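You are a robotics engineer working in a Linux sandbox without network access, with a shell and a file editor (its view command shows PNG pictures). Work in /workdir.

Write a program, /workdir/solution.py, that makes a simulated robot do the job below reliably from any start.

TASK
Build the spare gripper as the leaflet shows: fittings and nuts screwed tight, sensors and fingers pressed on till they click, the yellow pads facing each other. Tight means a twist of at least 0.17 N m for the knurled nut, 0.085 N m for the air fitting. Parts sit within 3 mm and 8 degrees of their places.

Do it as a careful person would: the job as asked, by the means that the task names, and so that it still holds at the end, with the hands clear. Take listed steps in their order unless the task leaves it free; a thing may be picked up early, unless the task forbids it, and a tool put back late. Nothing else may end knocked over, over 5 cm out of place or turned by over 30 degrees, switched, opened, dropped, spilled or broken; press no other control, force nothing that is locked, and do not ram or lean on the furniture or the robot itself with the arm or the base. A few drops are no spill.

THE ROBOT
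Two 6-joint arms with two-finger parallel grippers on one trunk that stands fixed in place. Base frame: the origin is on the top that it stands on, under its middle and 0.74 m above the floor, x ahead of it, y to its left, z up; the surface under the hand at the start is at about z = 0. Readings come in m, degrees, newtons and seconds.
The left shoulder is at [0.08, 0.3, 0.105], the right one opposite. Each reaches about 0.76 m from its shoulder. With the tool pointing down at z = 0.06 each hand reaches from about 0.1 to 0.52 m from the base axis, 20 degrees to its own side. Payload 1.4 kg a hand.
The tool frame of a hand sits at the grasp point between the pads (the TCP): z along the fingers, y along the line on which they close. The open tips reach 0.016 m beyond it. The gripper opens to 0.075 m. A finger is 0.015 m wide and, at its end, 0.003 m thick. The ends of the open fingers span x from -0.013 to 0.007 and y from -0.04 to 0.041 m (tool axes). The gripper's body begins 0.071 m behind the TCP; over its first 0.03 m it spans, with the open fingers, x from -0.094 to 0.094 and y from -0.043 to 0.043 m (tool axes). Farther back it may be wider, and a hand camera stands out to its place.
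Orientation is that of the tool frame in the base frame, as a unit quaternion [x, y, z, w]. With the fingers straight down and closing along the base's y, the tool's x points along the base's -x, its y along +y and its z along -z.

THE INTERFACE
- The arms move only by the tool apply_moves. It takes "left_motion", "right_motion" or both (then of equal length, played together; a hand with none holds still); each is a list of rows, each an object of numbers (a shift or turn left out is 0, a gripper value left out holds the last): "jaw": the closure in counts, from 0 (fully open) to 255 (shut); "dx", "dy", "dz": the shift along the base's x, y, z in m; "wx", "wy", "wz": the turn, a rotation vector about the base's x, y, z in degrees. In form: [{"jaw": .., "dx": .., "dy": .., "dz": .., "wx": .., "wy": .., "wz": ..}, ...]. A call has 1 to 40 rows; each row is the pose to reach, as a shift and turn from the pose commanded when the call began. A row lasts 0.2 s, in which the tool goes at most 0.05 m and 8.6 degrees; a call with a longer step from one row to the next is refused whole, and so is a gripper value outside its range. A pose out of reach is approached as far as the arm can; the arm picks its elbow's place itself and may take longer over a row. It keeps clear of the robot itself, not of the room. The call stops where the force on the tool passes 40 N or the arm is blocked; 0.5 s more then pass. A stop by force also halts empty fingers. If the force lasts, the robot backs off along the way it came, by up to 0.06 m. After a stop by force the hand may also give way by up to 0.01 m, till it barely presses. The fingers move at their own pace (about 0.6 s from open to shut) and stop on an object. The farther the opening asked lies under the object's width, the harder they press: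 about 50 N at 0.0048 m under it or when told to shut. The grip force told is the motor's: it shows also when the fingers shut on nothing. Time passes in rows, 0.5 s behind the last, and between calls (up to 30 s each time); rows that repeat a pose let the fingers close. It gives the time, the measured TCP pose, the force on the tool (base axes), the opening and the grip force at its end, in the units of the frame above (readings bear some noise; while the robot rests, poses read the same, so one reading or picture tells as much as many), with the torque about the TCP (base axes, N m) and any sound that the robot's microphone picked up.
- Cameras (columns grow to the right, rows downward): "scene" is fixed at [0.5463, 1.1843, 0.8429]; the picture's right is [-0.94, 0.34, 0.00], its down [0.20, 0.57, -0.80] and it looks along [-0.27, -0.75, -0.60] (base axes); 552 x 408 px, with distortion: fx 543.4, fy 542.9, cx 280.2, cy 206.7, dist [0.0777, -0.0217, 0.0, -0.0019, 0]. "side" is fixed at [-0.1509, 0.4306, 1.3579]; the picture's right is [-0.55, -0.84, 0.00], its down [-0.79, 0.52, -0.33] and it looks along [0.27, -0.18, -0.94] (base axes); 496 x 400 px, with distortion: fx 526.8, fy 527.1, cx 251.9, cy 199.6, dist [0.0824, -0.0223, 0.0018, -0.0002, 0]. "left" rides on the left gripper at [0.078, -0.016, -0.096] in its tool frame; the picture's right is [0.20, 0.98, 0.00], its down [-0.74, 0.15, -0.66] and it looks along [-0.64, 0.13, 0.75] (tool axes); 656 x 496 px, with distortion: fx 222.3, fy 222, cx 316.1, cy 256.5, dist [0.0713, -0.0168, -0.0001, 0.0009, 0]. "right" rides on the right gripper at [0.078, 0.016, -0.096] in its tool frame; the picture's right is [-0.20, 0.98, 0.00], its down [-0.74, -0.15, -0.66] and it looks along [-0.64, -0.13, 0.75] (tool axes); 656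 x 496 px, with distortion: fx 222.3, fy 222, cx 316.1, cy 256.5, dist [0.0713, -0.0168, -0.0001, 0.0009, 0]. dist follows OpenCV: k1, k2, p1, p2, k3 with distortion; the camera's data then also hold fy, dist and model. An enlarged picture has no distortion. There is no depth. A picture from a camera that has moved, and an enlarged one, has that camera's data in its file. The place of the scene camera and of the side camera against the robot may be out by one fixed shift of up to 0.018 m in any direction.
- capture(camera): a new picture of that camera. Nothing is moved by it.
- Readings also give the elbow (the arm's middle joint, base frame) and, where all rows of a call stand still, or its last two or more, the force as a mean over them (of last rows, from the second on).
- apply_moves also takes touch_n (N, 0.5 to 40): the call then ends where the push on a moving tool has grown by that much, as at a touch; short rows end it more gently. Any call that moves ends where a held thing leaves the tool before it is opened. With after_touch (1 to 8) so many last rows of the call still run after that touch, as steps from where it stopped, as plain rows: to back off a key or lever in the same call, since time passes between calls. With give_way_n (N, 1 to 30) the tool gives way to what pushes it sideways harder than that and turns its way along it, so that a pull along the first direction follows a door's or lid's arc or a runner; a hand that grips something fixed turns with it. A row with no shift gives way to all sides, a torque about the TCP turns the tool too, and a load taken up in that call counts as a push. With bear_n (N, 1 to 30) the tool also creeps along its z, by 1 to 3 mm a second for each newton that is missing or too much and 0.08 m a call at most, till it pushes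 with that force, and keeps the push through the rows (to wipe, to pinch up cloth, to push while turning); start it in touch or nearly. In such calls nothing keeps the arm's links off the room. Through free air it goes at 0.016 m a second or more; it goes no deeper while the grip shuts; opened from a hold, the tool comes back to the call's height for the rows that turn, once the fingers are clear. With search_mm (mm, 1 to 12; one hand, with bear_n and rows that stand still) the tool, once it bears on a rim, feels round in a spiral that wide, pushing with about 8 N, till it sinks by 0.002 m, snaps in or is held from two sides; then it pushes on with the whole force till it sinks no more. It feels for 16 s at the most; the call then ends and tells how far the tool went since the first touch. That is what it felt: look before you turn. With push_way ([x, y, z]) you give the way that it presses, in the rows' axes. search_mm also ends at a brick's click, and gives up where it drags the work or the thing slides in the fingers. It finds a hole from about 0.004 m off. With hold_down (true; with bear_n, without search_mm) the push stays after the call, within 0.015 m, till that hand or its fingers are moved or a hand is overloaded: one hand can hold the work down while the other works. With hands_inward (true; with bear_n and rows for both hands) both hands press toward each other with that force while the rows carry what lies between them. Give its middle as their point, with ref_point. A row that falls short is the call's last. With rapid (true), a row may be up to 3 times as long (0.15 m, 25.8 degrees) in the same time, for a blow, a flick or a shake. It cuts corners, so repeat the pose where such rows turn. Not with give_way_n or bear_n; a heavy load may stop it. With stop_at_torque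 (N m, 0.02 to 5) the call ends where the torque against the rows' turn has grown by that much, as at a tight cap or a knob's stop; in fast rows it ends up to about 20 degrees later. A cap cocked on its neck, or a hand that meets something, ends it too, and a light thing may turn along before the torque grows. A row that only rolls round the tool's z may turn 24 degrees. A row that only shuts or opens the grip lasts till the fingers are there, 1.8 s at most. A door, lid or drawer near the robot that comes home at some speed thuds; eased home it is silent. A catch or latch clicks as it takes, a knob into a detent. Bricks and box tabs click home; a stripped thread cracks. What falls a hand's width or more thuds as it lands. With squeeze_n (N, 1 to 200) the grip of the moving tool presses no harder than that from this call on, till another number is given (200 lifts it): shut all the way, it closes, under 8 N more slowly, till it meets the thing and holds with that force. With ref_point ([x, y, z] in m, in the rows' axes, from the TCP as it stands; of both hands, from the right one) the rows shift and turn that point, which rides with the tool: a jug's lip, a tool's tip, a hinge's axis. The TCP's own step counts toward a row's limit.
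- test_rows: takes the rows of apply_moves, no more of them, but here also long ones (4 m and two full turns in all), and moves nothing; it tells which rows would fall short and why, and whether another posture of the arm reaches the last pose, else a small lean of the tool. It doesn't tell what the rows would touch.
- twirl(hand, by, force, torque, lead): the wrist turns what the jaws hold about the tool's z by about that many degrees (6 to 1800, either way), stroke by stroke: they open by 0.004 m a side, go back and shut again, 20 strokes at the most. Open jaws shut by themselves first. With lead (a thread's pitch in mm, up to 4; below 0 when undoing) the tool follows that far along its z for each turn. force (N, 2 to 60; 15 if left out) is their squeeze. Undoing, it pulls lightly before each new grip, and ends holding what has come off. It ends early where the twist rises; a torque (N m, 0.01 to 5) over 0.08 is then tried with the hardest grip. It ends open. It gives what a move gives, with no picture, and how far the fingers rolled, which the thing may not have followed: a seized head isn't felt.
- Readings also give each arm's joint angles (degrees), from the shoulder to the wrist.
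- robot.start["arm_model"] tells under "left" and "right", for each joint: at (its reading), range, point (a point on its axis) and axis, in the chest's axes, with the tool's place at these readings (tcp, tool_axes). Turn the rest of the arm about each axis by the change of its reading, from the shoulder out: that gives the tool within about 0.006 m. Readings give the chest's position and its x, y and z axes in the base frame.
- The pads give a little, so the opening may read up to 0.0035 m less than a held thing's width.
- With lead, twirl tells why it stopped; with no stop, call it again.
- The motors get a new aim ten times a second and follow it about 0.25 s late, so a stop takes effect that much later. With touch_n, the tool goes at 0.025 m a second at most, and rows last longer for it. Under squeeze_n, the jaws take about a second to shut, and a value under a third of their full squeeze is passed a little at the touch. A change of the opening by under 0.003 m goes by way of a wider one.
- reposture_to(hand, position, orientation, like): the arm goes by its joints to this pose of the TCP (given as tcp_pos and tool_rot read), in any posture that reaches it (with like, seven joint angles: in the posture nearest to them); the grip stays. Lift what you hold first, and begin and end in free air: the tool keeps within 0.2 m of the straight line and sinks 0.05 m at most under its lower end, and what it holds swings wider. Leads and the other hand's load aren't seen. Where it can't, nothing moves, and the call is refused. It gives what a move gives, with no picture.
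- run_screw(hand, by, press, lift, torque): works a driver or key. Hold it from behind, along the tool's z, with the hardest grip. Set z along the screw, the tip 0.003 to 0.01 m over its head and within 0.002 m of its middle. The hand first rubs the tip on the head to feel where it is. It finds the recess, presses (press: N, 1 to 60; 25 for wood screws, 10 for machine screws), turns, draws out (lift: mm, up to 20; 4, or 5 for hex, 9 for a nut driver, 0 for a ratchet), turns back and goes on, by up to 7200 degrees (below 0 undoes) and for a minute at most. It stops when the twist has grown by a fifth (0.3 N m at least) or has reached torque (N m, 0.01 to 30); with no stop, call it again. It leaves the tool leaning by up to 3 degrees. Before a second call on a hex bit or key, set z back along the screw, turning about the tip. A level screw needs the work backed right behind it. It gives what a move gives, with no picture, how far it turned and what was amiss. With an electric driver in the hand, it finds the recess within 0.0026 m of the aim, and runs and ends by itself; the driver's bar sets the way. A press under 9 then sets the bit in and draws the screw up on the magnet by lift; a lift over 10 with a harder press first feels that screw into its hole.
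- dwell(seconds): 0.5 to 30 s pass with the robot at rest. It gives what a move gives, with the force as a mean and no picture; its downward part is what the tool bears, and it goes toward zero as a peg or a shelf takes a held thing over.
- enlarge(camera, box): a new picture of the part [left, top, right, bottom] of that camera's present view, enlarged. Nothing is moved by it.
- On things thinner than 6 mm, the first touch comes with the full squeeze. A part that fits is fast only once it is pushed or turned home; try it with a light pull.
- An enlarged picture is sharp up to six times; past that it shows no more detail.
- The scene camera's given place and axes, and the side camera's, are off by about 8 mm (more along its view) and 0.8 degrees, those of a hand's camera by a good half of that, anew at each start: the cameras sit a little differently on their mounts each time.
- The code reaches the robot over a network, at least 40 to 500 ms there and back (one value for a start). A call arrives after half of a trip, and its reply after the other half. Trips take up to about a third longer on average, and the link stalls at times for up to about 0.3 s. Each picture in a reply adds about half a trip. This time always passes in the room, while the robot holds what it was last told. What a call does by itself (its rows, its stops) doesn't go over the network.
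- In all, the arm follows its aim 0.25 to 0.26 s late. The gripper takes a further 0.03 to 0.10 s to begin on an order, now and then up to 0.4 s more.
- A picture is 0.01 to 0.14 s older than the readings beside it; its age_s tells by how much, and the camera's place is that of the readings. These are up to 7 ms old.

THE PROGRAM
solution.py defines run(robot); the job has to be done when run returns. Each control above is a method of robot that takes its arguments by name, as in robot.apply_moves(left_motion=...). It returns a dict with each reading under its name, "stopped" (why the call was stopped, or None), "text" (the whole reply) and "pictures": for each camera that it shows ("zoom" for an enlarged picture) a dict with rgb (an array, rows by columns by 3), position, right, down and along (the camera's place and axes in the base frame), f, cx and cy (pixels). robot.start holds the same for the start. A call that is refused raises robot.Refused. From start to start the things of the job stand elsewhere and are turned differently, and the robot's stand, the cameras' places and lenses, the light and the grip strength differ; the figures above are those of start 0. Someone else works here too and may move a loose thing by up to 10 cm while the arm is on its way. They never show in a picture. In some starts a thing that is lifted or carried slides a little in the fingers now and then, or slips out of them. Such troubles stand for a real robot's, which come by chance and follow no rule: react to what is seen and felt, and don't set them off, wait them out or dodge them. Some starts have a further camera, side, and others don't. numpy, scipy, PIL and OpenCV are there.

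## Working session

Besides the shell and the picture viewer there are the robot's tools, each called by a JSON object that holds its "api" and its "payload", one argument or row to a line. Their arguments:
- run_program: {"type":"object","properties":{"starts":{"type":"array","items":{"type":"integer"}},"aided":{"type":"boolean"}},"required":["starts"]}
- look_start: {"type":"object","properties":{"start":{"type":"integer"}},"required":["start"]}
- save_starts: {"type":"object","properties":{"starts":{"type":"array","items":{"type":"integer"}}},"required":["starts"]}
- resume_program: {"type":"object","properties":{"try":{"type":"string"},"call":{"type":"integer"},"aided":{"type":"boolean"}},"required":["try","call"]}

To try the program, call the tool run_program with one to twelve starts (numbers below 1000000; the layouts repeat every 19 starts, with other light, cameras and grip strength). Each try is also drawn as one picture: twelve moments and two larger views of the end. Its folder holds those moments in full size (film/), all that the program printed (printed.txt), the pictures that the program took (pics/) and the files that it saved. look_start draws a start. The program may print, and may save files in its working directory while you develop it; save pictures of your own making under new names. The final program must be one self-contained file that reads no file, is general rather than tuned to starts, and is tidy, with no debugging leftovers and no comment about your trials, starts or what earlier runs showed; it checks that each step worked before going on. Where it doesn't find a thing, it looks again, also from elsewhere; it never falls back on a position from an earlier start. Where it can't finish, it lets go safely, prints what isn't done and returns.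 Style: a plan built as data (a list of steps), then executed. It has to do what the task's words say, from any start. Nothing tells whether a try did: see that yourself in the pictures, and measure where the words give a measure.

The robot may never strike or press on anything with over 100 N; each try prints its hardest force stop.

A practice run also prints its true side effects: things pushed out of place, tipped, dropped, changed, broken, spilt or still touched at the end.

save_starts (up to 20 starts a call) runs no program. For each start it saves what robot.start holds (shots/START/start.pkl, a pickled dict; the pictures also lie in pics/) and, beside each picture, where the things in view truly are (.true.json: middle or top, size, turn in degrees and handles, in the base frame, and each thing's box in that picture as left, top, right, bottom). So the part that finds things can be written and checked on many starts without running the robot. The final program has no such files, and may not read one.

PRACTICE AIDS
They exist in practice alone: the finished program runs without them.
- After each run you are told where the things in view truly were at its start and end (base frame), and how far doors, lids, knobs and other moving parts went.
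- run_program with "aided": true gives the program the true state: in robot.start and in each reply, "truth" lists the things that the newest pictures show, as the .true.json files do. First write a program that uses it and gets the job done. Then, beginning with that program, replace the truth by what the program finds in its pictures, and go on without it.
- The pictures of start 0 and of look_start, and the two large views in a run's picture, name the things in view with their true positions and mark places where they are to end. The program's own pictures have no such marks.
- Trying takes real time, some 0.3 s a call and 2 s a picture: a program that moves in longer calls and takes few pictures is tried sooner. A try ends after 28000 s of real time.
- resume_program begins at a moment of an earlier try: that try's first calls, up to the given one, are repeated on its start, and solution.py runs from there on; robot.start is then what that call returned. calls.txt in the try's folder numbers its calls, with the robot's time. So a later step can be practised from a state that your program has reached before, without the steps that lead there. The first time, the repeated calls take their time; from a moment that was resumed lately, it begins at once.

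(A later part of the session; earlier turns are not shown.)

```bash
cd /workdir && cat room.py find.py x5.py
```

```text
from hand import *

MAST = mast_shape()


@lru_cache
def gripper_balls(sign, opening):
    """Balls (x, y, z, radius) that fill a gripper with its camera, in the tool's frame."""
    balls = [(88, -16 * sign, -108, 24), (50, -8 * sign, -118, 20), (-44, 0, -128, 40)]
    balls += [(x, y, -82, 22) for x in (-70, -42, -14) for y in (-30, 0, 30)]
    for k in (1, -1):
        balls += [(x, k * (opening / 2 + 12), -64, 12) for x in np.linspace(-76, -5, 6)]
        for z in (14, 10, 5, 0, -6, -13, -21, -30, -42):
            radius, back = np.interp(z, (-52, -13.5, 15.5), (11.8, 3.7, 1.5)), np.interp(z, (-52, 0, 15.5), (-62, -15, -4))
            count = int((6.5 - back) / (2 * radius + 2)) + 1
            balls += [(x, k * (opening / 2 + radius), z, radius) for x in np.linspace(back + radius, 6.5 - radius, count)]
    return np.array(balls, float)


def placed(tools, balls):
    centres = balls[:, :3] @ tools[:, :3, :3].transpose(0, 2, 1) + tools[:, None, :3, 3]
    return np.concatenate([centres, 0 * centres[..., :1] + balls[:, 3:]], -1)


def arm_balls(hand, tools):
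    """For each tool pose, the balls of the foot and upper arm, and those of the forearm and wrist."""
    _, points, axes = hand.chain.posture(tools)

    def row(a, b, radii):
        shares = np.linspace(0, 1, len(radii))
        return np.stack([np.c_[a + (b - a) * share, np.full(len(a), r)] for share, r in zip(shares, radii)], 1)
    foot, shoulder, elbow, knuckle, wrist, _ = points.transpose(1, 0, 2)
    return (np.hstack([row(foot + 20 * Z, shoulder, (50, 50, 64)), row(shoulder, elbow, [33] * 7)]),
            np.hstack([row(elbow, knuckle, [33] * 7), row(wrist, wrist + 55 * axes[:, 4], (40, 40))]))


def between(these, those):
    """The least gap between two sets of balls."""
    apart = np.linalg.norm(these[..., :, None, :3] - those[..., None, :, :3], axis=-1)
    return (apart - these[..., :, None, 3] - those[..., None, :, 3]).min((-2, -1))


class Clutter:
    """How high the unknown things stand: all room is taken but that through which bare table was seen.

    What isn't a wall is taken to slope back from its foot, as the leaflet does.
    """
    CELL, CORNER, SIZE = 5.0, np.array([-150, -750]), (180, 300)
    LEVELS = (0, 15, 30, 45, 65, 90, 120, 150, 180, 220, 260, 300, 600)

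    def __init__(self):
        self.cells = np.dstack([*(np.indices(self.SIZE) * self.CELL + self.CORNER[:, None, None]), np.zeros(self.SIZE)])
        self.heights, self.spaces = np.full(self.SIZE, 600.0), None

    def carve(self, views, parts):
        """Frees the room that these views show to be empty but for the known parts."""
        strange, masked = np.zeros((2, *self.SIZE), bool)
        for view in views:
            known = grown(sum(silhouette(view, part.shape, part.at) for part in parts), 9)
            other = cv2.blur(view.paints.share("bare"), (5, 5)) < 0.5
            bare = view.paints.free & ~grown(other, 4)
            marks = np.dstack([bare, view.paints.free & other & ~known, known]).astype(np.float32)
            for level in self.LEVELS[:-3]:
                points = self.cells + Z * level
                seen = sample(marks, view.project(points), cv2.BORDER_CONSTANT) > 0.5
                seen &= ((points - view.pose[:3, 3]) @ view.pose[:3, 2:3] > 40) & (level < view.pose[2, 3] - 30)
                self.heights[seen[..., 0] & (self.heights > level)] = level
                if not level:
                    strange, masked = strange | seen[..., 1], masked | seen[..., 2]
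        self.heights[masked & ~strange] = 0
        for part in parts:
            self.heights[self.under(part)] = 0
        if self.spaces is None:
            self.heights[~strange & (self.cells[..., 0] < 430) & (np.abs(self.cells[..., 1]) < 430)] = 0
        heights = cv2.morphologyEx(self.heights, cv2.MORPH_OPEN, np.ones((2, 2)))
        wall = cv2.erode(np.uint8(heights > 300), np.ones((self.SIZE[0] * 2 // 3, 1)), borderValue=0).any(0)
        heights[self.cells[..., 0] < 110] = 0
        slope = 1.73 * self.CELL * cv2.distanceTransform(np.uint8(heights > 0), cv2.DIST_L2, 5)
        heights = np.where(wall, 600, np.minimum(heights, 20 + slope))
        self.spaces = [(cv2.distanceTransform(np.uint8(heights <= level), cv2.DIST_L2, 5) - 0.5) * self.CELL
                       for level in self.LEVELS[:-1]]

    def under(self, part):
        outline = cv2.convexHull(carry(part.at, part.shape.corners())[:, :2].astype(np.float32))
        corners = self.cell(outline[:, 0])[:, ::-1].astype(np.int32)
        return grown(cv2.fillConvexPoly(np.zeros(self.SIZE, np.uint8), corners, 1), 2)

    def cell(self, points):
        return np.clip(((points[..., :2] - self.CORNER) / self.CELL).round().astype(int), 0, np.subtract(self.SIZE, 1))

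    def distance(self, points):
        rows, columns = np.moveaxis(self.cell(points), -1, 0)
        return np.min([np.hypot(space[rows, columns].clip(0), (points[..., 2] - top).clip(0))
                       for space, top in zip(self.spaces, self.LEVELS[1:])], 0)


class Room:
    """What stands on the table, and the arms' ways among it."""

    def __init__(self, robot):
        self.calibration = Calibration()
        self.hands = [Hand(robot, side, self.calibration) for side in ("left", "right")]
        self.parts, self.clutter = [], Clutter()
        self.intent, self.shunned = None, []  # the hand and tool pose last aimed at, and those at which work went wrong

    def all(self, name):
        return [part for part in self.parts if part.kind.name == name]

    @property
    def housing(self):
        return self.all("housing")[0]

    def other(self, hand):
        return self.hands[self.hands[0] is hand]

    def aversion(self, hand, tools):
        """The cost of trying again what has gone wrong before."""
        return sum(cost * near(tools, tool, 30, 20) + 5 * near(tools, tool, 30, 179)
                   for whose, tool, cost in self.shunned if whose is hand)

    def distance(self, points, skip=None):
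        """How far points are from all things but one part; beyond 80 mm it isn't exact."""
        result, near = self.clutter.distance(points), np.linalg.norm(points[..., :2], axis=-1) < 130
        result[near] = np.minimum(result[near], MAST.distance(points[near]))
        for part in self.parts:
            near = np.linalg.norm(points - part.middle, axis=-1) < part.kind.reach + 80
            if part is not skip and near.any():
                result[near] = np.minimum(result[near], part.shape.distance(carry(inv(part.at), points[near])))
        return result

    def clearance(self, hand, tools, opening, skip=None, parked=True):
        """For each tool pose, the gap between the arm with its load and all things, and its height over the table.

        The other arm counts as parked, or else where it is.
        """
        gripper, (base, forearm) = gripper_balls(hand.sign, round(opening)), arm_balls(hand, tools)
        body = placed(tools, gripper[:12])
        balls = np.hstack([placed(tools, np.r_[gripper, hand.load]), forearm])
        other = self.other(hand)
        beside = (other.parking if parked else other.tool)[None]
        rest = np.hstack([*arm_balls(other, beside), placed(beside, gripper_balls(other.sign, OPEN)[:18])])
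        gaps = [(self.distance(balls[..., :3], skip) - balls[..., 3]).min(1),
                between(np.hstack([body, forearm]), rest) - 22,
                between(np.hstack([balls[:, :len(gripper):2], forearm[:, -2:]]), base) - 8]
        return np.min(gaps, 0), (balls[..., 2] - balls[..., 3]).min(1)

    def travel(self, hand, goal, opening=None):
        """Takes the tool to a pose by a way that keeps clear of everything."""
        ways = []
        for stations in self.ways(hand, goal):
            tools = np.array(sum((hand.chain.sweep(a, b, 0.4) for a, b in zip([hand.tool] + stations, stations)), [hand.tool]))
            clear = np.minimum(*self.clearance(hand, tools, max(hand.width, opening or 0), parked=False))
            ends = [(clear[end] - 2, np.linalg.norm(tools[:, :3, 3] - tools[end, :3, 3], axis=1)) for end in (0, -1)]
            wanted = np.min([np.minimum(there + 0.3 * away, 16) for there, away in ends], 0)
            margins = hand.margin(tools)
            lack = np.nan_to_num(wanted - clear, nan=99) + 50 * (margins.min() < min(margins[0], 0) - 2)
            cost = sum(half.max().clip(0) for half in np.array_split(lack + 2 * (np.minimum(wanted, 5) - clear).clip(0), 2))
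            ways.append((np.nan_to_num(cost, nan=999), -lack.max(), stations))
            if cost <= 0:
                break
        _, spare, stations = min(ways, key=lambda way: way[0])
        say("travel", hand.side, len(ways), round(spare, 1), goal[:3, 3])
        if spare < -14:
            raise Blocked(f"there is no clear way for the {hand.side} arm")
        self.calibration.loosen(hand.share[:6], 0.08)
        fresh = [b for a, b in zip([hand.tool] + stations, stations) if np.abs(gap(a, b)).max() > 0.1]
        hand.swing([hand.reading(station) for station in fresh or [goal]], opening=opening)

    @staticmethod
    def ways(hand, goal):
        """Lists of stations to a goal, the plainest first; a long way leads over the loose parts."""
        ends = np.array([hand.chain.polar(hand.tool), hand.chain.polar(goal)])
        far = np.linalg.norm(gap(goal, hand.tool)[:2]) > 70
        drawn_in, round_about = ends.copy(), np.array([ends[0], ends.mean(0), ends[1]])
        drawn_in[:, 1], round_about[1, 1] = ends[:, 1].clip(0, 330), ends[:, 1].max()
        levels = (0, 60, 85, 100, 120, 145, 170, 200)[2 * far:]
        uneven = [pair for level in levels[2::2] for pair in ((level, levels[0]), (levels[0], level))]
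        for heights in [(level, level) for level in levels] + uneven:
            for polars in (ends, drawn_in, round_about):
                rises = (np.linspace(*heights, len(polars)) - polars[:, 2]).clip(0)
                yield [hand.lifted(hand.chain.tool(polar), rise) for polar, rise in zip(polars, rises)] + [goal]

    def park(self, hand):
        if np.abs(gap(hand.parking, hand.tool)).max() > 30:
            self.travel(hand, hand.parking)

    def approach(self, hand, tool, rise, opening=None):
        """Takes a hand to so much above a pose, with the other one out of its way."""
        self.intent = hand, tool
        self.park(self.other(hand))
        self.travel(hand, hand.lifted(tool, rise), opening)
from room import *

TABLE = (-40, 640, -640, 640)
# Tool poses from which the left hand overlooks its side (x, y, z, yaw, lean); the right hand mirrors them.
SURVEY = [(360, 290, 235, 0, 20), (340, 130, 235, -25, 20), (180, 130, 185, -100, 13), (215, 170, 175, -40, 7),
          (350, 300, 190, 65, 22), (225, 330, 130, 100, 15), (235, 300, 165, 0, 5)]
GROUPS = [("housing", "cover", "holder"), ("nut", "pinion", "fitting"), ("sensor", "finger"), ("rack", "dowel")]


class Finder:
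    """Finds the parts in the hand cameras' pictures."""

    def __init__(self, room):
        self.room, self.missing = room, [kind for kind in KINDS.values() for _ in range(kind.count)]
        self.misses, self.clues, self.random = [], [], np.random.default_rng(0)

    def survey(self):
        """The first look at the table."""
        views = []
        for hand in self.room.hands:
            for index, (x, y, z, yaw, lean) in enumerate(SURVEY):
                with suppress(Blocked):
                    hand.swing([upright((x, y * hand.sign, z), yaw * hand.sign, lean)], opening=OPEN)
                if not index:
                    hand.find_camera()
                views.append(hand.look())
            hand.table = table_colour(views[-len(SURVEY):])
        self.calibrate(views)
        self.take_stock(views, TABLE)
        self.missing = [kind for kind in self.missing if kind.name != "holder"]

    def calibrate(self, views):
        """Learns the arms' errors from the parts of striking colour, which even a single view shows well."""
        marks = {}
        for names in (("cover",), ("sensor",), ("nut", "pinion"), ("fitting",)):
            found = [c for view in views for kind in map(KINDS.get, names)
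                     for c in spot(kind, kind.stances[:1], [view.hand.place(view)], TABLE, marks, 3, 3.0) if c.worth > 0.55]
            for candidate in sorted(found, key=lambda c: -c.worth):
                sighting = candidate.sightings[0]
                view = sighting.view.hand.place(sighting.view)
                at = view.pose @ sighting.relative
                apart = {part: np.linalg.norm(part.at[:2, 3] - at[:2, 3]) for part in marks}
                alike = sorted((part for part in marks if part.kind is candidate.kind), key=apart.get)
                known = next((part for part in alike if view not in marks[part] and part.learn(sighting, 20)), None)
                if known:
                    marks[known].append(view)
                elif len(alike) < candidate.kind.count and candidate.worth > 0.6 and min(apart.values(), default=99) > 25:
                    part = Part(candidate.kind, self.room.calibration)
                    part.put(at, candidate.stance)
                    part.learn(sighting)
                    marks[part] = [view]

    def take_stock(self, views, area, dropped=None):
        """Adds the missing parts in the views: those that clearly stand upright, then those that a close look bears out."""
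        for sure in (True, False):
            for names in GROUPS:
                looks = 8
                for candidate in self.candidates(views, area, names, dropped, sure):
                    if candidate.kind not in self.missing or any(map(candidate.clashes, self.room.parts)):
                        continue
                    if candidate.worth > 0.6:
                        self.add(candidate)
                    elif not sure and looks and candidate.worth > 0.3:
                        looks -= 1
                        self.inspect(candidate)
            self.room.clutter.carve([view.hand.place(view) for view in views], self.room.parts)

    def candidates(self, views, area, names, dropped, upright):
        """The guesses at missing parts of some kinds, the best first."""
        for view in views:
            view.hand.place(view)
        found = [candidate for kind in dict.fromkeys(self.missing) if kind.name in names
                 for candidate in spot(kind, kind.stances[:1] if upright and kind is not dropped else kind.stances, views, area,
                                       self.room.parts, self.missing.count(kind) + (18 if kind.name == "dowel" else 3))]
        for candidate in found:
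            candidate.worth -= 0.12 * (candidate.stance is not candidate.kind.stances[0] and candidate.kind is not dropped)
            candidate.worth -= 0.15 * self.missed(candidate)
        return sorted(found, key=lambda candidate: -candidate.worth)

    def missed(self, candidate):
        """How often a part of this kind was looked for in vain at this place."""
        return sum(kind is candidate.kind and np.linalg.norm(place[:2] - candidate.middle[:2]) < 12 for kind, place in self.misses)

    def inspect(self, candidate):
        """Takes a close look at a doubtful candidate from a safe distance, and adds the part if it is there."""
        kind, (x, y, _) = candidate.kind, candidate.middle
        points = carry(candidate.at, kind.shape.points[::len(kind.shape.points) // 12])
        options = sorted(self.vantages(), key=lambda option: -self.shown(*option, points, 70 + kind.reach).sum())
        hand = next((hand for hand, tool in options[:3] if self.visit(hand, tool)), None)
        if hand:
            view, span = hand.look(candidate.middle, 2.6 * kind.reach + 45), kind.reach
            area = x - span, x + span, y - span, y + span
            guesses = [candidate] + spot(kind, kind.stances, [view], area, self.room.parts, 3)
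            best = max((guess.prove(view) for guess in guesses), key=attrgetter("worth"))
            note("inspect", view, kind.shape, best.at, best.sightings[0].match, screens=[([k for k, v in SHAPES.items() if v is s], a) for s, a, _ in candidate.screens], stance=kind.stances.index(best.stance), guess=candidate.at, table=hand.table, truth=ROBOT.truths[0])
            say("inspect", kind.name, kind.stances.index(candidate.stance), (round(x), round(y)), "->", kind.stances.index(best.stance), best.middle, "proof", round(best.worth, 2), true_gap(best))
            if best.worth > 0.57 and not any(map(best.clashes, self.room.parts)):
                return self.add(best)
        self.misses.append((kind, np.array([x, y])))

    def add(self, candidate):
        room = self.room
        part = Part(candidate.kind, room.calibration, candidate.worth)
        part.put(candidate.at, candidate.stance, (6, 6, 10))
        for sighting in candidate.sightings:
            if sighting.worth > 0.5 and sighting.seen > 0.7:
                part.learn(sighting, 20)
        room.parts.append(part)
        self.missing.remove(part.kind)
        say("found", part.kind.name, part.kind.stances.index(part.stance), part.middle, round(yaw_of(part.at)), round(part.worth, 2), true_gap(part))
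        if part.stance is KINDS["cover"].stances[0] and not room.all(REST.name):
            rest = Part(REST, room.calibration)
            rest.put(part.at, REST.stances[0], (0, 0, 0))
            room.parts.append(rest)

    def forget(self, part, place):
        """Counts a part as missing near a place; what was taken for it is clutter till the table is seen there."""
        self.missing.append(part.kind)
        self.clues.append((part.kind, place, part not in self.room.parts))
        if part in self.room.parts:
            self.room.parts.remove(part)
            self.room.clutter.heights[self.room.clutter.under(part)] = 30
            self.misses.append((part.kind, part.middle))

    def require(self, *names):
        """Makes sure that the lost parts are found again, and that a part of each of these kinds is known."""
        while self.clues:
            if self.clues[0][0] in self.missing:
                self.search(*self.clues[0])
            self.clues.pop(0)
        for name in names:
            if not self.room.all(name):
                self.search(next(kind for kind in self.missing if kind.name == name))

    def search(self, kind, near=None, dropped=False):
        """Looks for a missing part from new places: round a point if one is given, then all over the table."""
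        rounds = [] if near is None else [(near[0] + np.array([-r, r]), near[1] + np.array([-r, r]), count)
                                          for r, count in ((125, 4), (230, 7))]
        before = self.missing.count(kind)
        for xs, ys, count in rounds + [(TABLE[:2], TABLE[2:], 14)] * 3:
            area = (*np.clip(xs, *TABLE[:2]), *np.clip(ys, *TABLE[2:]))
            self.take_stock(self.overlook(area, count), area, kind if dropped else None)
            if self.missing.count(kind) < before:
                return
        raise Hopeless(f"the {kind.name} can't be found")

    def vantages(self):
        """Hands and tool poses all over the table that are well clear of everything."""
        options = []
        for hand in self.room.hands:
            polars = self.random.uniform((-120, 110, 90, -35, 0, -105), (120, 480, 240, 0, 0, 105), (1200, 6))
            tools = np.array([hand.chain.tool(polar) for polar in polars])
            tools = tools[hand.margin(tools) > 4]
            options += [(hand, tool) for tool in tools[np.minimum(*self.room.clearance(hand, tools, OPEN)) > 30]]
        return options

    def shown(self, hand, tool, points, enough):
        """How well a hand's camera would show each point (0 to 1); nearer than enough is no better."""
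        hand.lens.pose = tool @ hand.mount()
        eye, pixels = hand.lens.pose[:3, 3], hand.lens.project(points)
        shown = ((pixels > np.add(WIDE[:2], 25)) & (pixels < np.subtract(WIDE[2:], 25))).all(1)
        for shape, at, reach in [(claw_shape(OPEN), tool, np.inf)] + [(p.shape, p.at, p.kind.reach + 30) for p in self.large()]:
            close = shown & (np.linalg.norm(points - at[:3, 3], axis=1) < reach)
            if close.any():
                shown[close] = ~shape.hides(carry(inv(at), eye), carry(inv(at), points[close]), 3)
        return shown * np.minimum(enough / np.linalg.norm(points - eye, axis=1), 1) ** 2

    def large(self):
        return [part for part in self.room.parts if part.kind.name in GROUPS[0]]

    def visit(self, hand, tool):
        """Takes a hand to a pose for a look; tells whether it got there."""
        with suppress(Blocked):
            self.room.park(self.room.other(hand))
            self.room.travel(hand, tool, None if hand.hold else OPEN)
            return True

    def overlook(self, area, count):
        """Views that together show an area well, each part of it from several sides, and most of all the nooks."""
        cells = np.mgrid[area[0]:area[1]:16, area[2]:area[3]:16, 12:13].reshape(3, -1).T.astype(float)
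        need = 1.0 * (self.room.clutter.distance(cells + 60 * Z) > 0) + 0.3
        for part in self.large():
            need += 6 * (part.shape.distance(carry(inv(part.at), cells)) < 25)
        options, chosen = [(hand, tool, self.shown(hand, tool, cells, 250)) for hand, tool in self.vantages()], []
        for _ in range(count):
            apart = lambda tool: min([np.linalg.norm(tool[:3, 3] - other[:3, 3]) for _, other in chosen] + [110])
            hand, tool, shown = max(options, key=lambda option: option[2] @ need * apart(option[1]))
            chosen.append((hand, tool))
            need = need * (1 - 0.7 * shown)
        chosen.sort(key=lambda choice: (choice[0].sign, choice[0].chain.polar(choice[1])[0]))
        views = [hand.look() for hand, tool in chosen if self.visit(hand, tool)]
        for view in views: note("over", view, more=[], n=id(view))
        return views
def verdict(robot):
    robot.capture(camera='scene')
    say('VERDICT',' '.join(f"{s.kind[:3]}{truth_of(s).split(' H ')[0][4:].replace(' yaw ','y').replace(' tilt ','t').replace(' ',',')}" for s in PLAN))
def steps(B,which):
    for i in which:
        step=PLAN[i]; checkpoint(B,str(i)); say('=====',step.name,f'cpu {time.process_time():.0f}')
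        try: B.carry_out(step)
        except Exception as e:
            say('FAILED',e,[f'{f.name}:{f.lineno}' for f in traceback.extract_tb(e.__traceback__)]); print('failed',step.name,e); return
    for h in B.room.hands: B.room.park(h)
    say('DONE',f'cpu {time.process_time():.0f}'); print('done'); verdict(ROBOT)
def run(robot):
    robot=begin(robot); B=Builder(robot); B.finder.survey(); steps(B,range(14))
```

```bash
cd /workdir && cat hand.py plan.py
```

```text
from kinds import *
from arm import *

OPEN = 75.0
WIDE = (108, 0, 548, 333)  # the part of a hand camera's picture that overlooks the table
CAMERA = {side: pose((78, -16 * k, -96.2), squared(np.array(
    [[0.203 * k, -0.7386, -0.6428], [0.9792, 0.1536 * k, 0.1324 * k], [0.001 * k, -0.6563, 0.7545]])))
    for side, k in (("left", 1), ("right", -1))}


class Trouble(Exception):
    """A step that didn't work."""


class Hopeless(Trouble):
    """Trouble against which no further try helps."""


class Blocked(Trouble):
    """An arm can't go the way that was chosen."""


class Lost(Trouble):
    """A part isn't where it was."""

    def __init__(self, part):
        super().__init__(f"the {part.kind.name} isn't where it was")
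        self.part, self.place = part, part.middle


class Dropped(Trouble):
    """A part has left the fingers."""

    def __init__(self, part, place):
        super().__init__(f"the {part.kind.name} has left the fingers")
        self.part, self.place = part, place


class Hand:
    """One arm with its gripper and camera. Poses are true ones (mm) unless they are called read."""

    def __init__(self, robot, side, calibration):
        self.robot, self.side, self.calibration = robot, side, calibration
        self.sign = 1 if side == "left" else -1
        self.share = np.arange(Calibration.ARM) + (0 if side == "left" else Calibration.ARM)
        self.heard, self.hold = "", None
        self.take(robot.start)
        self.chain = Chain(robot.start["arm_model"][side], np.array(robot.start["chest position"]), self.read)
        self.home = self.chain.slopes(upright(self.chain.foot + (339, 0, 112), 0))[:3, 3:]
        self.lens, self.seat = View(robot.start["pictures"][side]), CAMERA[side]
        self.aim, self.table = self.read, None
        self.parking = upright((225, 320 * self.sign, 165), 5 * self.sign, 5)

    def take(self, reply):
        value = lambda name: np.array(reply[f"{self.side}_{name}"], float)
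        self.read = pose(value("tcp_pos") * 1000, Rotation.from_quat(value("tool_rot")).as_matrix())
        self.force, self.torque = value("wrist_force"), value("torque")  # debug
        self.squeeze = float(value("gripper_force"))  # debug
        self.width = float(value("grip_width")) * 1000
        self.stopped, self.short = reply["stopped"], "out of reach" in reply["text"]
        self.reply = reply  # debug
        self.listen(reply)

    def listen(self, reply):
        self.heard += "".join(line for line in reply["text"].splitlines() if line.startswith("heard"))

    @property
    def load(self):
        """Points of the held part, as balls in the tool's frame."""
        return self.hold.balls if self.hold else np.zeros((0, 4))

    def stand(self, errors):
        foot = pose(self.chain.foot)
        return nudge(foot, errors[6:12] - np.r_[self.home @ errors[3:6], 0, 0, 0]) @ inv(foot)

    def corrector(self, read):
        """A function that gives the true tool pose for a state of the calibration."""
        slopes = self.chain.slopes(read)

        def true_tool(state):
            errors = state[self.share]
            return self.stand(errors) @ nudge(read, slopes @ errors[:6]) @ pose(Z * errors[18])
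        return true_tool

    def margin(self, tools):
        errors = self.calibration.state[self.share]
        return self.chain.margin(inv(self.stand(errors)) @ tools @ pose(-Z * errors[18]), errors[:6])

    def lifted(self, tool, by):
        """The pose so much higher, leaning outwards as far as the arm needs to get there."""
        across = self.chain.posture(tool)[2][1]
        tools = np.array([nudge(tool, np.r_[Z * by, -lean * across]) for lean in range(0, 46, 3)])
        return tools[np.argmax(np.minimum(self.margin(tools), 2))]

    def true(self, read):
        return self.corrector(read)(self.calibration.state)

    def reading(self, goal):
        """The read pose at which the tool truly is at goal."""
        read = goal
        for _ in range(3):
            read = nudge(read, gap(goal, self.true(read)))
        return read

    @property
    def tool(self):
        return self.true(self.read)

    def mount(self, state=None):
        return nudge(self.seat, (self.calibration.state if state is None else state)[self.share][12:18])

    def play(self, reads, opening=None, **options):
        """Goes through read poses, in rows and calls no longer than the robot takes."""
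        path, longest = [self.aim], np.array([48, 8.3]) * (3 if options.get("rapid") else 1)
        for read in reads:
            start, step = path[-1], gap(read, path[-1])
            count = int((np.linalg.norm(step.reshape(2, 3), axis=1) / longest).max()) + 1
            path += [nudge(start, step * (i + 1) / count) for i in range(count)]
        jaw = {} if opening is None else {"jaw": int(round(255 * (1 - np.clip(opening / OPEN, 0, 1))))}
        for first in range(1, len(path), 40):
            steps = [gap(read, path[first - 1]) / (1000, 1000, 1000, 1, 1, 1) for read in path[first:first + 40]]
            rows = [dict(zip(("dx", "dy", "dz", "wx", "wy", "wz"), map(float, step)), **jaw) for step in steps]
            try:
                self.take(self.robot.apply_moves(**{f"{self.side}_motion": rows}, **options))
            except self.robot.Refused as refusal:
                raise Blocked(f"a move was refused: {refusal}") from refusal
            self.aim = self.read if self.stopped or self.short or "bear_n" in options else path[first + len(rows) - 1]
            if self.stopped or self.short: say("STOP", self.side, extra(self.reply)[:200])
            if opening:
                self.hold = None
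            if self.hold and self.width < self.hold.grip.width - 6.5:
                part, self.hold = self.hold.part, None
                raise Dropped(part, self.tool[:3, 3])
            if self.stopped:
                return

    def shift(self, step, pace=25.0, rest=0, **options):
        """Moves the commanded pose by a step (mm, degrees) along a straight line."""
        step = np.r_[step, np.zeros(6 - len(step))]
        count = int(max(np.linalg.norm(step[:3]) / pace, np.linalg.norm(step[3:]) / 8) + 0.999) or 1
        self.play([nudge(self.aim, step * min(i + 1, count) / count) for i in range(count + rest)], **options)

    def line(self, goal, **options):
        self.shift(gap(self.reading(goal), self.aim), **options)

    def allow(self, share):
        """Takes a share of the tool's present lag behind its command as lasting, so that later moves make up for it."""
        self.aim = nudge(self.aim, share * gap(self.read, self.aim))

    def settle(self, goal, within=0.6, tries=5, point=np.zeros(3), tilt=0.5):
        """Corrects the command till a point of the tool has got to where goal puts it, in spite of the friction."""
        worst, stuck = np.inf, 0
        for left in range(tries, -1, -1):
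            error = gap(goal @ pose(point), self.tool @ pose(point))
            before, worst = worst, np.abs(error * (1, 1, 0.6, 0.6, 0.6, 0.6)).max()
            stuck += worst > max(6, before - 1)
            if stuck > 2 or worst > 6 and not left:
                say("stuck", error, left, self.force)
                raise Blocked(f"the {self.side} hand doesn't get to its place")
            if not left or np.linalg.norm(error * (1, 1, 0.4, tilt, tilt, tilt)) < within:
                break
            self.shift(0.8 * gap(goal, self.tool) * min(8 / worst, 1))
        self.allow(0.5)
        return error

    def dipped(self, tool, depth):
        """A pose lowered by the shoulder alone."""
        way = self.chain.slopes(tool)[:, 1]
        return nudge(tool, way * depth / -way[2])

    def dip(self, depth, pace=3.0, **options):
        """Lowers the tool by the shoulder alone: the other joints stick, so it keeps to its line."""
        count = int(abs(depth) / pace + 0.999)
        self.play([self.dipped(self.aim, depth * min(i + 1, count) / count) for i in range(count + 1)], **options)

    def swing(self, stations, **options):
        """Goes through read poses along the arm's natural way."""
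        self.allow(0.2)
        reads = [self.aim]
        for station in stations:
            reads += self.chain.sweep(reads[-1], station) + [station]
        self.play(reads[1:], **options)
        if self.stopped:
            raise Blocked(f"the {self.side} arm was stopped on its way: {self.stopped}")

    def grip(self, opening, **options):
        self.play([self.aim], opening=opening, **options)

    def look(self, point=None, size=None, box=WIDE):
        """An enlarged picture, of size mm around a point if one is given, with the camera's true pose."""
        if point is not None:
            self.lens.pose = self.tool @ self.mount()
            half = np.clip(size / 2 * self.lens.scale(np.asarray(point)), 41.5, 247) * np.array([1.31, 1])
            middle = np.clip(self.lens.project(point), half, self.lens.rgb.shape[1::-1] - half)
            box = np.r_[middle - half, middle + half]
        reply = self.robot.enlarge(camera=self.side, box=[int(v) for v in box])
        self.listen(reply)
        view = View(reply["pictures"]["zoom"])
        view.corrector = self.corrector(view.pose @ inv(self.seat))
        view.hand, view.width = self, self.width
        return self.place(view)

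    def place(self, view):
        """Gives a view the camera's pose as it is known now."""
        view.tool = view.corrector(self.calibration.state)
        view.pose = view.tool @ self.mount()
        view.screens = [(claw_shape(round(view.width)), view.tool, 0.6)]
        return view

    def find_camera(self):
        """Learns where the camera sits from the fingers that it sees."""
        for opening in (OPEN, 20.0):
            self.grip(opening)
            view = self.look(carry(self.tool, (0, 0, -8)), 45 + opening * 0.55)
            view.pose, claws = self.mount(), claw_shape(opening)
            starts = [pose(view.pose[:3, :3] @ (a, b, 0)) for a in range(-12, 13, 3) for b in range(-12, 13, 3)]
            blur = view.scale(np.zeros(3)) * 1.5
            starts.sort(key=lambda at: -Edges(view, claws, at, 2 * blur, blur=2.0).support(at, blur).mean())
            at, match, certainty = max((fit(view, claws, at, (8, 8, 8, 0.3, 0.3, 0.3), 3) for at in starts[:5]),
                                       key=lambda result: result[1])
            note("claws", view, claws, at, match)
            if match > 0.5:
                noise = np.linalg.inv(certainty) * 4 + np.diag([0.25, 0.25, 0.25, 0.3, 0.3, 0.3]) ** 2
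                self.calibration.update(lambda state: gap(view.pose @ inv(self.mount(state)), at), noise, self.share)
        self.grip(OPEN)
from route import *


class Thread(NamedTuple):
    length: float
    pitch: float
    twist: float  # N m at which it is tight


class Step(NamedTuple):
    name: str
    kind: str
    site: np.ndarray  # the part's pose in the housing
    entry: float  # how far above its site the part first meets the assembly
    thread: Thread = None
    click: bool = False
    slides: bool = False  # whether it stays free to slide along the housing

    @property
    def rest(self):
        """How far above its site the part gets without being screwed or pressed."""
        return self.thread.length if self.thread else 4.0 * self.click

    @property
    def play(self):
        """How much wider than the part the fingers open at its site."""
        return 12 if self.thread else 9


FITTING, NUT = Thread(4.0, 1.337, 0.085), Thread(6.0, 1.0, 0.17)
HALF_TURN = flat(0, 0, 0, 180)
PLAN = [
    Step("first air fitting", "fitting", flat(25, -53.9, -8), 7.4, FITTING),
    Step("second air fitting", "fitting", flat(-25, -53.9, -8), 7.4, FITTING),
    Step("pinion", "pinion", flat(0, 0, -12), 19.7),
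    Step("first toothed jaw", "rack", flat(-10, -17.2, -12), 12, slides=True),
    Step("second toothed jaw", "rack", HALF_TURN @ flat(-10, -17.2, -12), 12, slides=True),
    Step("first dowel pin", "dowel", flat(71.15, -18, -12), 12.3),
    Step("second dowel pin", "dowel", flat(-71.15, 18, -12), 12.3),
    Step("cover", "cover", flat(0, 0, 0), 24),
    Step("first knurled nut", "nut", flat(71.2, 14.1, 8), 14, NUT),
    Step("second knurled nut", "nut", flat(-71.2, -14.1, 8), 14, NUT),
    Step("first sensor", "sensor", flat(25, 52.2, -18), 18.1, click=True),
    Step("second sensor", "sensor", flat(-25, 52.2, -18), 18.1, click=True),
    Step("first finger", "finger", flat(-35.1, -7.9, 10), 14, click=True, slides=True),
    Step("second finger", "finger", HALF_TURN @ flat(-35.1, -7.9, 10), 14, click=True, slides=True),
]
```

```bash
cd /workdir && ./lg.sh 036_start315 "press|TROUBLE|=====|CHECK sensor|try" 170 | tail -42; cat lg.sh; grep -n "def extra" -A8 debug.py
```

```text
[373 519s] try 8 settled [-0.28 -0.4 -0.3] landed [-2.16 1.75 3.64] end [-0.73 1.54 -0.17 -0.05 0.06 -0.02] f [2. -1.1 1.7] 
[386 530s] TROUBLE the second toothed jaw isn't seen in its place in ['mount', 'check']
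[404 552s] try 0 settled [0.16 0.05 1.38] landed [-0.84 0.2 2.91] end [-0.84 0.2 2.91 0.03 -0.14 0.14] f [-0.7 -1.1 1.3] 
[416 563s] try 1 settled [-0.13 -1.41 0.1] landed [-1.12 0.71 1.65] end [-1.12 0.71 1.65 0.07 0.11 0.14] f [-1. -1.8 1.5] 
[450 592s] ===== first dowel pin cpu 97
[480 627s] try 0 settled [0.22 -0.19 -0.13] landed [-0.8 -0.07 6.74] end [-0.64 0.64 0.16 0.09 -0.11 0.04] f [2.5 -2.2 3.3] 
[485 631s] ===== second dowel pin cpu 101
[511 659s] try 0 settled [-0.38 0.06 -0.75] landed [-0.14 0.3 5.54] end [0.34 0.47 0. 0.11 0.01 0.11] f [0. 0.6 3.8] 
[516 664s] ===== cover cpu 104
[538 689s] try 0 settled [-0.28 -0.14 0.47] landed [-0.13 0.09 15.95] end [0.18 0.75 0.22 0.23 -0.22 0.17] f [2.3 -2. 2.6] 
[543 693s] ===== first knurled nut cpu 106
[568 720s] try 0 settled [0.23 0.25 0.19] landed [-0.03 -1. 13.35] end [-0.03 -1. 13.35 0.04 0.33 -0.24] f [-0.1 0.6 2.5] 
[574 726s] try 1 settled [0.19 -0.17 -1.09] landed [-0.7 -0.98 13.07] end [-0.7 -0.98 13.07 -0.46 0.33 -0.07] f [-0.9 -0.1 2.1] 
[583 735s] try 2 settled [0.9 -0.02 0.65] landed [0.66 -0.38 13.27] end [0.66 -0.38 13.27 -0.1 0.19 -0.17] f [0.5 0. 3.6] 
[593 744s] try 3 settled [-2.34 0.25 -2.] landed [-0.29 1.27 5.54] end [-0.29 1.27 5.54 -0.66 0.82 0.23] f [-1.2 0.9 0.6] 
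[683 889s] ===== second knurled nut cpu 123
[730 948s] try 0 settled [-0.39 0.04 -0.51] landed [0.45 0.49 13.59] end [0.45 0.49 13.59 -0.91 0.38 0.01] f [-0.2 0.5 6.2] 
[734 952s] try 1 settled [-0.37 0.35 -0.31] landed [-0.16 1.24 13.31] end [-0.16 1.24 13.31 -0.83 0.47 -0.41] f [-1.4 -0.7 4.7] 
[742 960s] try 2 settled [0.3 0.11 -0.28] landed [-0.45 0.38 13.01] end [-0.45 0.38 13.01 -1.02 0.14 -0.03] f [-1.7 0.8 5.4] 
[746 964s] try 3 settled [-0.03 0.01 -0.68] landed [-1.25 1.08 5.66] end [-1.25 1.08 5.66 -1.24 1.01 0.13] f [-1.7 0.5 -0.6] 
[834 1109s] ===== first sensor cpu 143
[863 1146s] try 0 settled [-0.81 0. -0.94] landed [0.4 -0.15 17.61] end [0.4 -0.15 17.61 -0.03 0.05 0.18] f [-0.5 -0.4 3.2] 
[868 1151s] try 1 settled [0.4 -0.16 0.16] landed [0.06 -0.64 17.77] end [0.06 -0.64 17.77 -0.07 0.2 -0.21] f [0.2 0.3 1.7] 
[880 1163s] try 2 settled [-0.16 0.14 -0.18] landed [0.37 -0.52 12.04] end [0.31 -0.89 -0.04 0.06 -0.2 0.21] f [2.4 -1. 1.4] heard: snap
[885 1167s] CHECK sensor [0.46 0.57 0.94] 0.75 TRUE [-0.1 0.1 0.] yaw -27 tilt 0 H [0.311, 0.106] -81.0
[885 1167s] ===== second sensor cpu 148
[914 1204s] try 0 settled [-0.15 0.02 1.33] landed [0.39 -0.21 15.68] end [-0.66 0.78 -1.42 0.39 -0.18 -0.02] f [0.1 2. 0.] 
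[915 1207s] press 8 [-0.1 -2.1 5.7] 
[916 1209s] press 12 [0.3 2.7 11.5] 
[917 1211s] press 16 [0. 0.5 13.] 
[918 1213s] press 22 [-0.7 1.5 19.4] 
[918 1213s] TROUBLE the second sensor didn't click in ['mount', 'press']
[940 1242s] try 0 settled [-0.25 -0.48 -0.57] landed [-0.79 -0.46 2.35] end [-0.79 -0.46 2.35 -0.18 0.32 -0.16] f [-6.2 3.7 0.1] heard: snap
[945 1246s] CHECK sensor [0.27 0.74 0.95] 0.75 TRUE [0.2 0.4 0.] yaw -177 tilt 0 H [0.311, 0.106] -80.0
[945 1246s] ===== first finger cpu 156
[966 1274s] try 0 settled [0.25 0.32 0.16] landed [0.23 -0.52 12.21] end [0.23 -0.52 12.21 -0.33 0.15 -0.1] f [-0.5 0.1 4.2] 
[973 1281s] try 1 settled [-0.05 -0.12 -0.44] landed [-1.13 -1.18 11.34] end [-1.13 -1.18 11.34 -0.7 0.5 0.07] f [-1.3 0.6 4.8] 
[982 1289s] try 2 settled [0.55 -0.09 -0.22] landed [1.03 -0.62 2.58] end [1.03 -0.62 2.58 -1.05 1.21 -0.04] f [0.5 0.6 0.2] 
[983 1292s] press 8 [1.7 -1.8 7.4] heard: snap
[989 1296s] ===== second finger cpu 163
[1005 1317s] TROUBLE there is no clear way for the left arm in ['mount', 'fetch', 'set_down', 'approach', 'travel']
[1053 1373s] try 0 settled [-0.45 0.15 -0.15] landed [-1.71 0.16 6.52] end [0.07 0.4 1.54 0.33 0.01 0.14] f [1.6 -0.5 2.3] heard: snap
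#!/bin/bash
# lg.sh RUN_startN [pattern]
grep -E "${2:-=====|try|IN |TRUE|stroke|press|FAILED|Trouble|Lost|Dropped|Error|route}" runs/$1/log.txt | sed -E 's/ +/ /g; s/\[ /[/g; s/ \]/]/g' | cut -c1-${3:-210}
23:def extra(reply):
24-    keys=('time_s','left_','right_','chest'); return ' | '.join(l for l in reply['text'].split('\n') if not l.startswith(keys) and 'joints allow' not in l)
25-def state(h,tag=''):
26-    say(tag,'p',h.tool[:3,3],'lag',gap(h.read,h.aim)[:3].round(1),'f',h.force,'tq',h.torque,f'w {h.width:.1f} g {h.squeeze:.0f}',extra(h.reply))
27-NAMES={'gripper housing':'housing','pinion':'pinion','gripper cover':'cover','toothed jaw':'rack','dowel pin':'dowel','gripper finger':'finger','knurled nut':'nut','air fitting':'fitting','jaw sensor':'sensor','pin holder':'holder'}
28-def true_things(truth=None):
29-    out={}
30-    for t in truth or ROBOT.truth:
31-        if t['name'] in NAMES:
```

```bash
cd /workdir && cat route.py && ./lg.sh 036_start308 "TROUBLE|STOP|route|travel" 220 | grep -B4 -A2 TROUBLE | head -40
```

```text
from find import *

LEANS = np.array([0, 7, -7, 15, -15, 25, -25, 35, -35, 45, -45, 90, -90, 135, -135])
TIPS = np.array([(4, 0, 15.5, 1), (-4, 0, 15.5, 1), (6.5, 0, 12.8, 1)])  # corners of the fingertips in the tool's frame
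RELAY = 25.0  # the cost of setting a part down on the way


class Grip:
    """How a kind of part is held: the point between the pads and its width there.

    It can be held at a yaw of every pitch degrees, and has that width at every flats degrees.
    Raised by hover, the fingertips are clear of its top.
    """

    def __init__(self, point, width, pitch=15, flats=15, alike=True, hover=28):
        self.point, self.width, self.alike, self.hover, self.opening = point, width, alike, hover, min(width + 16, OPEN)
        yaws = np.arange(0, 360, pitch)
        self.askew = yaws % flats > 0
        self.tools = np.array([[upright(point, yaw, lean) @ pose(-10 * Z) for yaw in yaws] for lean in LEANS])

    def on(self, at):
        """The tool poses on a part at a pose, raised a little where the fingertips would touch the table."""
        tools = at @ self.tools
        tools[..., 2, 3] += (1.5 - (tools[..., 2, :] @ TIPS.T).min(-1)).clip(0, 5)
        return tools

    def merged(self, costs):
        """Costs by hand, lean and yaw, without the yaw where the part is alike at all of them."""
        return costs.min(-1, keepdims=True) if self.alike else costs


GRIPS = {"fitting": Grip((0, 0, 19), 18, flats=60), "pinion": Grip((0, 0, 20), 13.8), "dowel": Grip((0, 0, 24), 10),
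         "nut": Grip((0, 0, 14), 24), "sensor": Grip((0, 0, 28), 16, hover=31), "cover": Grip((0, 0, 7), 56, 180),
         "rack": Grip((-26, 0, 30), 9, 90, alike=False), "finger": Grip((0, 7.85, 30), 21.5, 90, 180, alike=False, hover=48)}


def grasp_costs(room, kind, at, rise, opening, skip=None, leans=180):
    """By hand, lean and yaw: how awkward it is to hold a part at a pose and to lift it straight up by rise."""
    tools = GRIPS[kind.name].on(at)
    costs = np.full((2,) + tools.shape[:2], np.inf)
    for hand, cost in zip(room.hands, costs):
        margin = np.minimum(hand.margin(tools), hand.margin(pose(Z * rise) @ tools))
        slant = np.degrees(np.arccos(-tools[..., 2, 2].clip(-1, 1)))
        fair = (margin > 0.5) & (slant < 50) & (np.abs(LEANS)[:, None] <= leans) & (np.abs(tools[..., 2, 1]) < 0.3)
        if fair.any():
            clear, height = room.clearance(hand, tools[fair], opening, skip)
            bearing, roll = hand.chain.posture(tools[fair])[0][:, (0, 5)].T
            cost[fair] = (0.25 * slant[fair] + 20 * np.abs(tools[fair][:, 2, 1]) + 0.1 * (-hand.sign * bearing - 60).clip(0)
                          + 0.3 * (10 - margin[fair]).clip(0) + 0.01 * np.abs(roll) + (np.abs(roll) - 105).clip(0)
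                          + 0.06 * (14 - clear).clip(0) ** 2 + np.where(clear < 0, 40, 0)
                          + np.where((clear < -12) | (height < 0), np.inf, 0))
        cost += room.aversion(hand, tools)
    return costs


def site_costs(room, step):
    """The same for a part on its way into the assembly; a screw wants room to turn, and is worth a detour."""
    grip, at = GRIPS[step.kind], room.housing.at @ step.site
    costs = grasp_costs(room, KINDS[step.kind], at, step.entry + 4, grip.width + step.play, leans=25)
    if step.thread:
        roomy = (costs < 40) & (np.array([hand.margin(grip.on(at)) for hand in room.hands]) > 4)
        free = np.cumprod([np.roll(roomy, i, -1) for i in range(9)], 0).sum(0)
        costs = costs + 2 * (9 - free) + np.where(free < 3, 30, 0)
        return 3.5 * (costs - min(costs.min(), 99))
    return np.where(grip.askew, np.inf, costs)


def eased(room, hand, part, grasp):
    """A grasp, shifted and turned a little where that keeps the fingers farther from the neighbours."""
    turns = (0, 5, -5) if part.stance.upright and not part.kind.period else (0,)
    options = [(part.at @ flat(0, 0, 0, by) @ grasp, shift, by) for shift in (0, 1.5, -1.5, 3, -3) for by in turns]
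    tools = np.array([pose(shift * unit(np.cross(Z, tool[:3, 1]))) @ tool for tool, shift, _ in options])
    clear = room.clearance(hand, tools, GRIPS[part.kind.name].opening, part)[0]
    merit = np.minimum(clear, 5) - [0.2 * abs(shift) + 0.02 * abs(by) for _, shift, by in options]
    return tools[np.nan_to_num(merit, nan=-99).argmax()]


def free_rests(room, part):
    """Poses in which the part could be set down: open spots for either hand and for both, at several turns."""
    spots = np.mgrid[130:400:15, -360:361:15, 10:11].reshape(3, -1).T.astype(float)
    space = room.distance(spots, part) - part.kind.reach
    merit = np.minimum(space, 55) - 0.05 * np.abs(spots[:, 0] - 250) - 100 * (space < 6)
    chosen = []
    for lane in (-220, -60, 60, 220):
        best = np.argmax(merit - 0.12 * np.abs(spots[:, 1] - lane))
        chosen += [spots[best]] * int(space[best] > 6)
        merit[np.linalg.norm(spots - spots[best], axis=1) < 60] -= 30
    stances = [min((s for s in part.kind.stances if s.upright), key=lambda s: s.rest[2, 3])] + ([] if part.stance.upright else
                                        [s for s in part.kind.stances if abs(s.rest[2, 2]) < 0.5])
    return [(flat(x, y, 0, yaw) @ pose(-carry(stance.rest, part.kind.middle) * (1, 1, 0)) @ stance.rest, stance)
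            for x, y, _ in chosen for stance in stances
            for yaw in range(0, part.kind.period or 360, 45) if not (yaw and stance.upright and part.kind.period < 90)]


Route = namedtuple("Route", "cost hand grasp goal stance")


def plan_route(room, part, step):
    route = best_route(room, part, step)
    if np.isinf(route.cost):
        raise Lost(part)
    return route


def best_route(room, part, step):
    """The next carry that brings a part nearer to its site.

    It gives the hand, the tool's pose on the part, and the part's goal: on the table in a stance, else in the housing.
    """
    grip = GRIPS[part.kind.name]
    here = grasp_costs(room, part.kind, part.at, 10, grip.opening, part)
    for hand, cost in zip(room.hands, here):
        cost -= 5 * near(grip.on(part.at), hand.tool, 70, 9)
    here[..., grip.askew & part.stance.upright] = np.inf
    ends = [(step.site, None, site_costs(room, step))]
    onward = np.array([0.0])
    if (grip.merged(here) + grip.merged(ends[0][2])).min() > RELAY:
        ends += [(at, stance, grasp_costs(room, part.kind, at, 10, grip.opening, part)) for at, stance in free_rests(room, part)]
        onward = np.r_[0, np.full(len(ends) - 1, np.inf)]
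    costs = np.array([grip.merged(cost) for _, _, cost in ends])
    for _ in range(3):
        held = (costs + onward[:, None, None, None]).min(0)
        onward[1:] = RELAY + (costs[1:] + held).min((1, 2, 3))
    totals = costs + onward[:, None, None, None] + grip.merged(here)
    end, side, lean, yaw = np.unravel_index(totals.argmin(), totals.shape)
    goal, stance, there = ends[end]
    first, last = (here[side, lean].argmin(), there[side, lean].argmin()) if grip.alike else (yaw, yaw)
    return Route(totals.min(), room.hands[side], inv(part.at) @ grip.on(part.at)[lean, first],
                 goal @ grip.tools[lean, last] @ inv(grip.tools[lean, first]), stance)
[265 410s] STOP right right hand out of reach, approached as far as the arm can: row 1 (row 1: the arm would meet the other arm; short by 0.009 m and 0.0 degrees)
[267 411s] STOP right right hand out of reach, approached as far as the arm can: row 1 (row 1: the arm would meet the other arm; short by 0.011 m and 0.0 degrees)
[268 412s] STOP right right hand out of reach, approached as far as the arm can: row 1 (row 1: the arm would meet the other arm; short by 0.01 m and 0.0 degrees)
[269 412s] STOP right right hand out of reach, approached as far as the arm can: row 1 (row 1: the arm would meet the other arm; short by 0.011 m and 0.0 degrees)
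[269 412s] TROUBLE the right hand doesn't get to its place in ['mount', 'fetch', 'pick', 'settle']
[271 415s] travel right 2 2.0 [210.02 167.15 84.06]
[273 420s] route right 15.4 lean 25 None
[276 424s] STOP right right hand out of reach, approached as far as the arm can: row 1 (row 1: the arm would meet the other arm; short by 0.004 m and 0.0 degrees)
[278 425s] STOP right right hand out of reach, approached as far as the arm can: row 1 (row 1: the arm would meet the other arm; short by 0.011 m and 0.0 degrees)
[279 426s] STOP right right hand out of reach, approached as far as the arm can: row 1 (row 1: the arm would meet the other arm; short by 0.011 m and 0.0 degrees)
[280 427s] STOP right right hand out of reach, approached as far as the arm can: row 1 (row 1: the arm would meet the other arm; short by 0.011 m and 0.0 degrees)
[280 427s] TROUBLE the right hand doesn't get to its place in ['mount', 'fetch', 'pick', 'settle']
[282 429s] travel right 2 1.8 [225. -320. 165.]
[283 435s] travel left 1 17.3 [213.48 168.99 85.]
--
[300 455s] travel left 1 6.7 [225. 320. 165.]
[301 458s] travel right 1 14.1 [171.7 78.13 85.]
[303 462s] route right -3.0 lean 0 None
[310 468s] travel right 10 2.0 [253.67 -227.42 100.64]
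[328 488s] TROUBLE the second toothed jaw isn't seen in its place in ['mount', 'check']
[330 491s] travel right 1 12.0 [252.63 -227.05 110.93]
[354 517s] travel right 1 8.9 [250.2 -534.36 79.]
--
[571 809s] STOP right stopped in row 4 (right hand): the torque grew by the amount asked; the commanded pose is now the measured one
[576 813s] travel right 30 -3.5 [154.73 -271.99 68.06]
[578 822s] route right 39.5 lean 25 [235. -60. 0.]
[586 830s] travel right 30 -15.8 [239.99 -60.9 46.97]
[586 830s] TROUBLE there is no clear way for the right arm in ['mount', 'fetch', 'set_down', 'approach', 'travel']
[588 835s] travel right 28 2.0 [223.87 56.72 46.97]
[597 849s] travel right 1 7.5 [220.05 59.43 69.]
```

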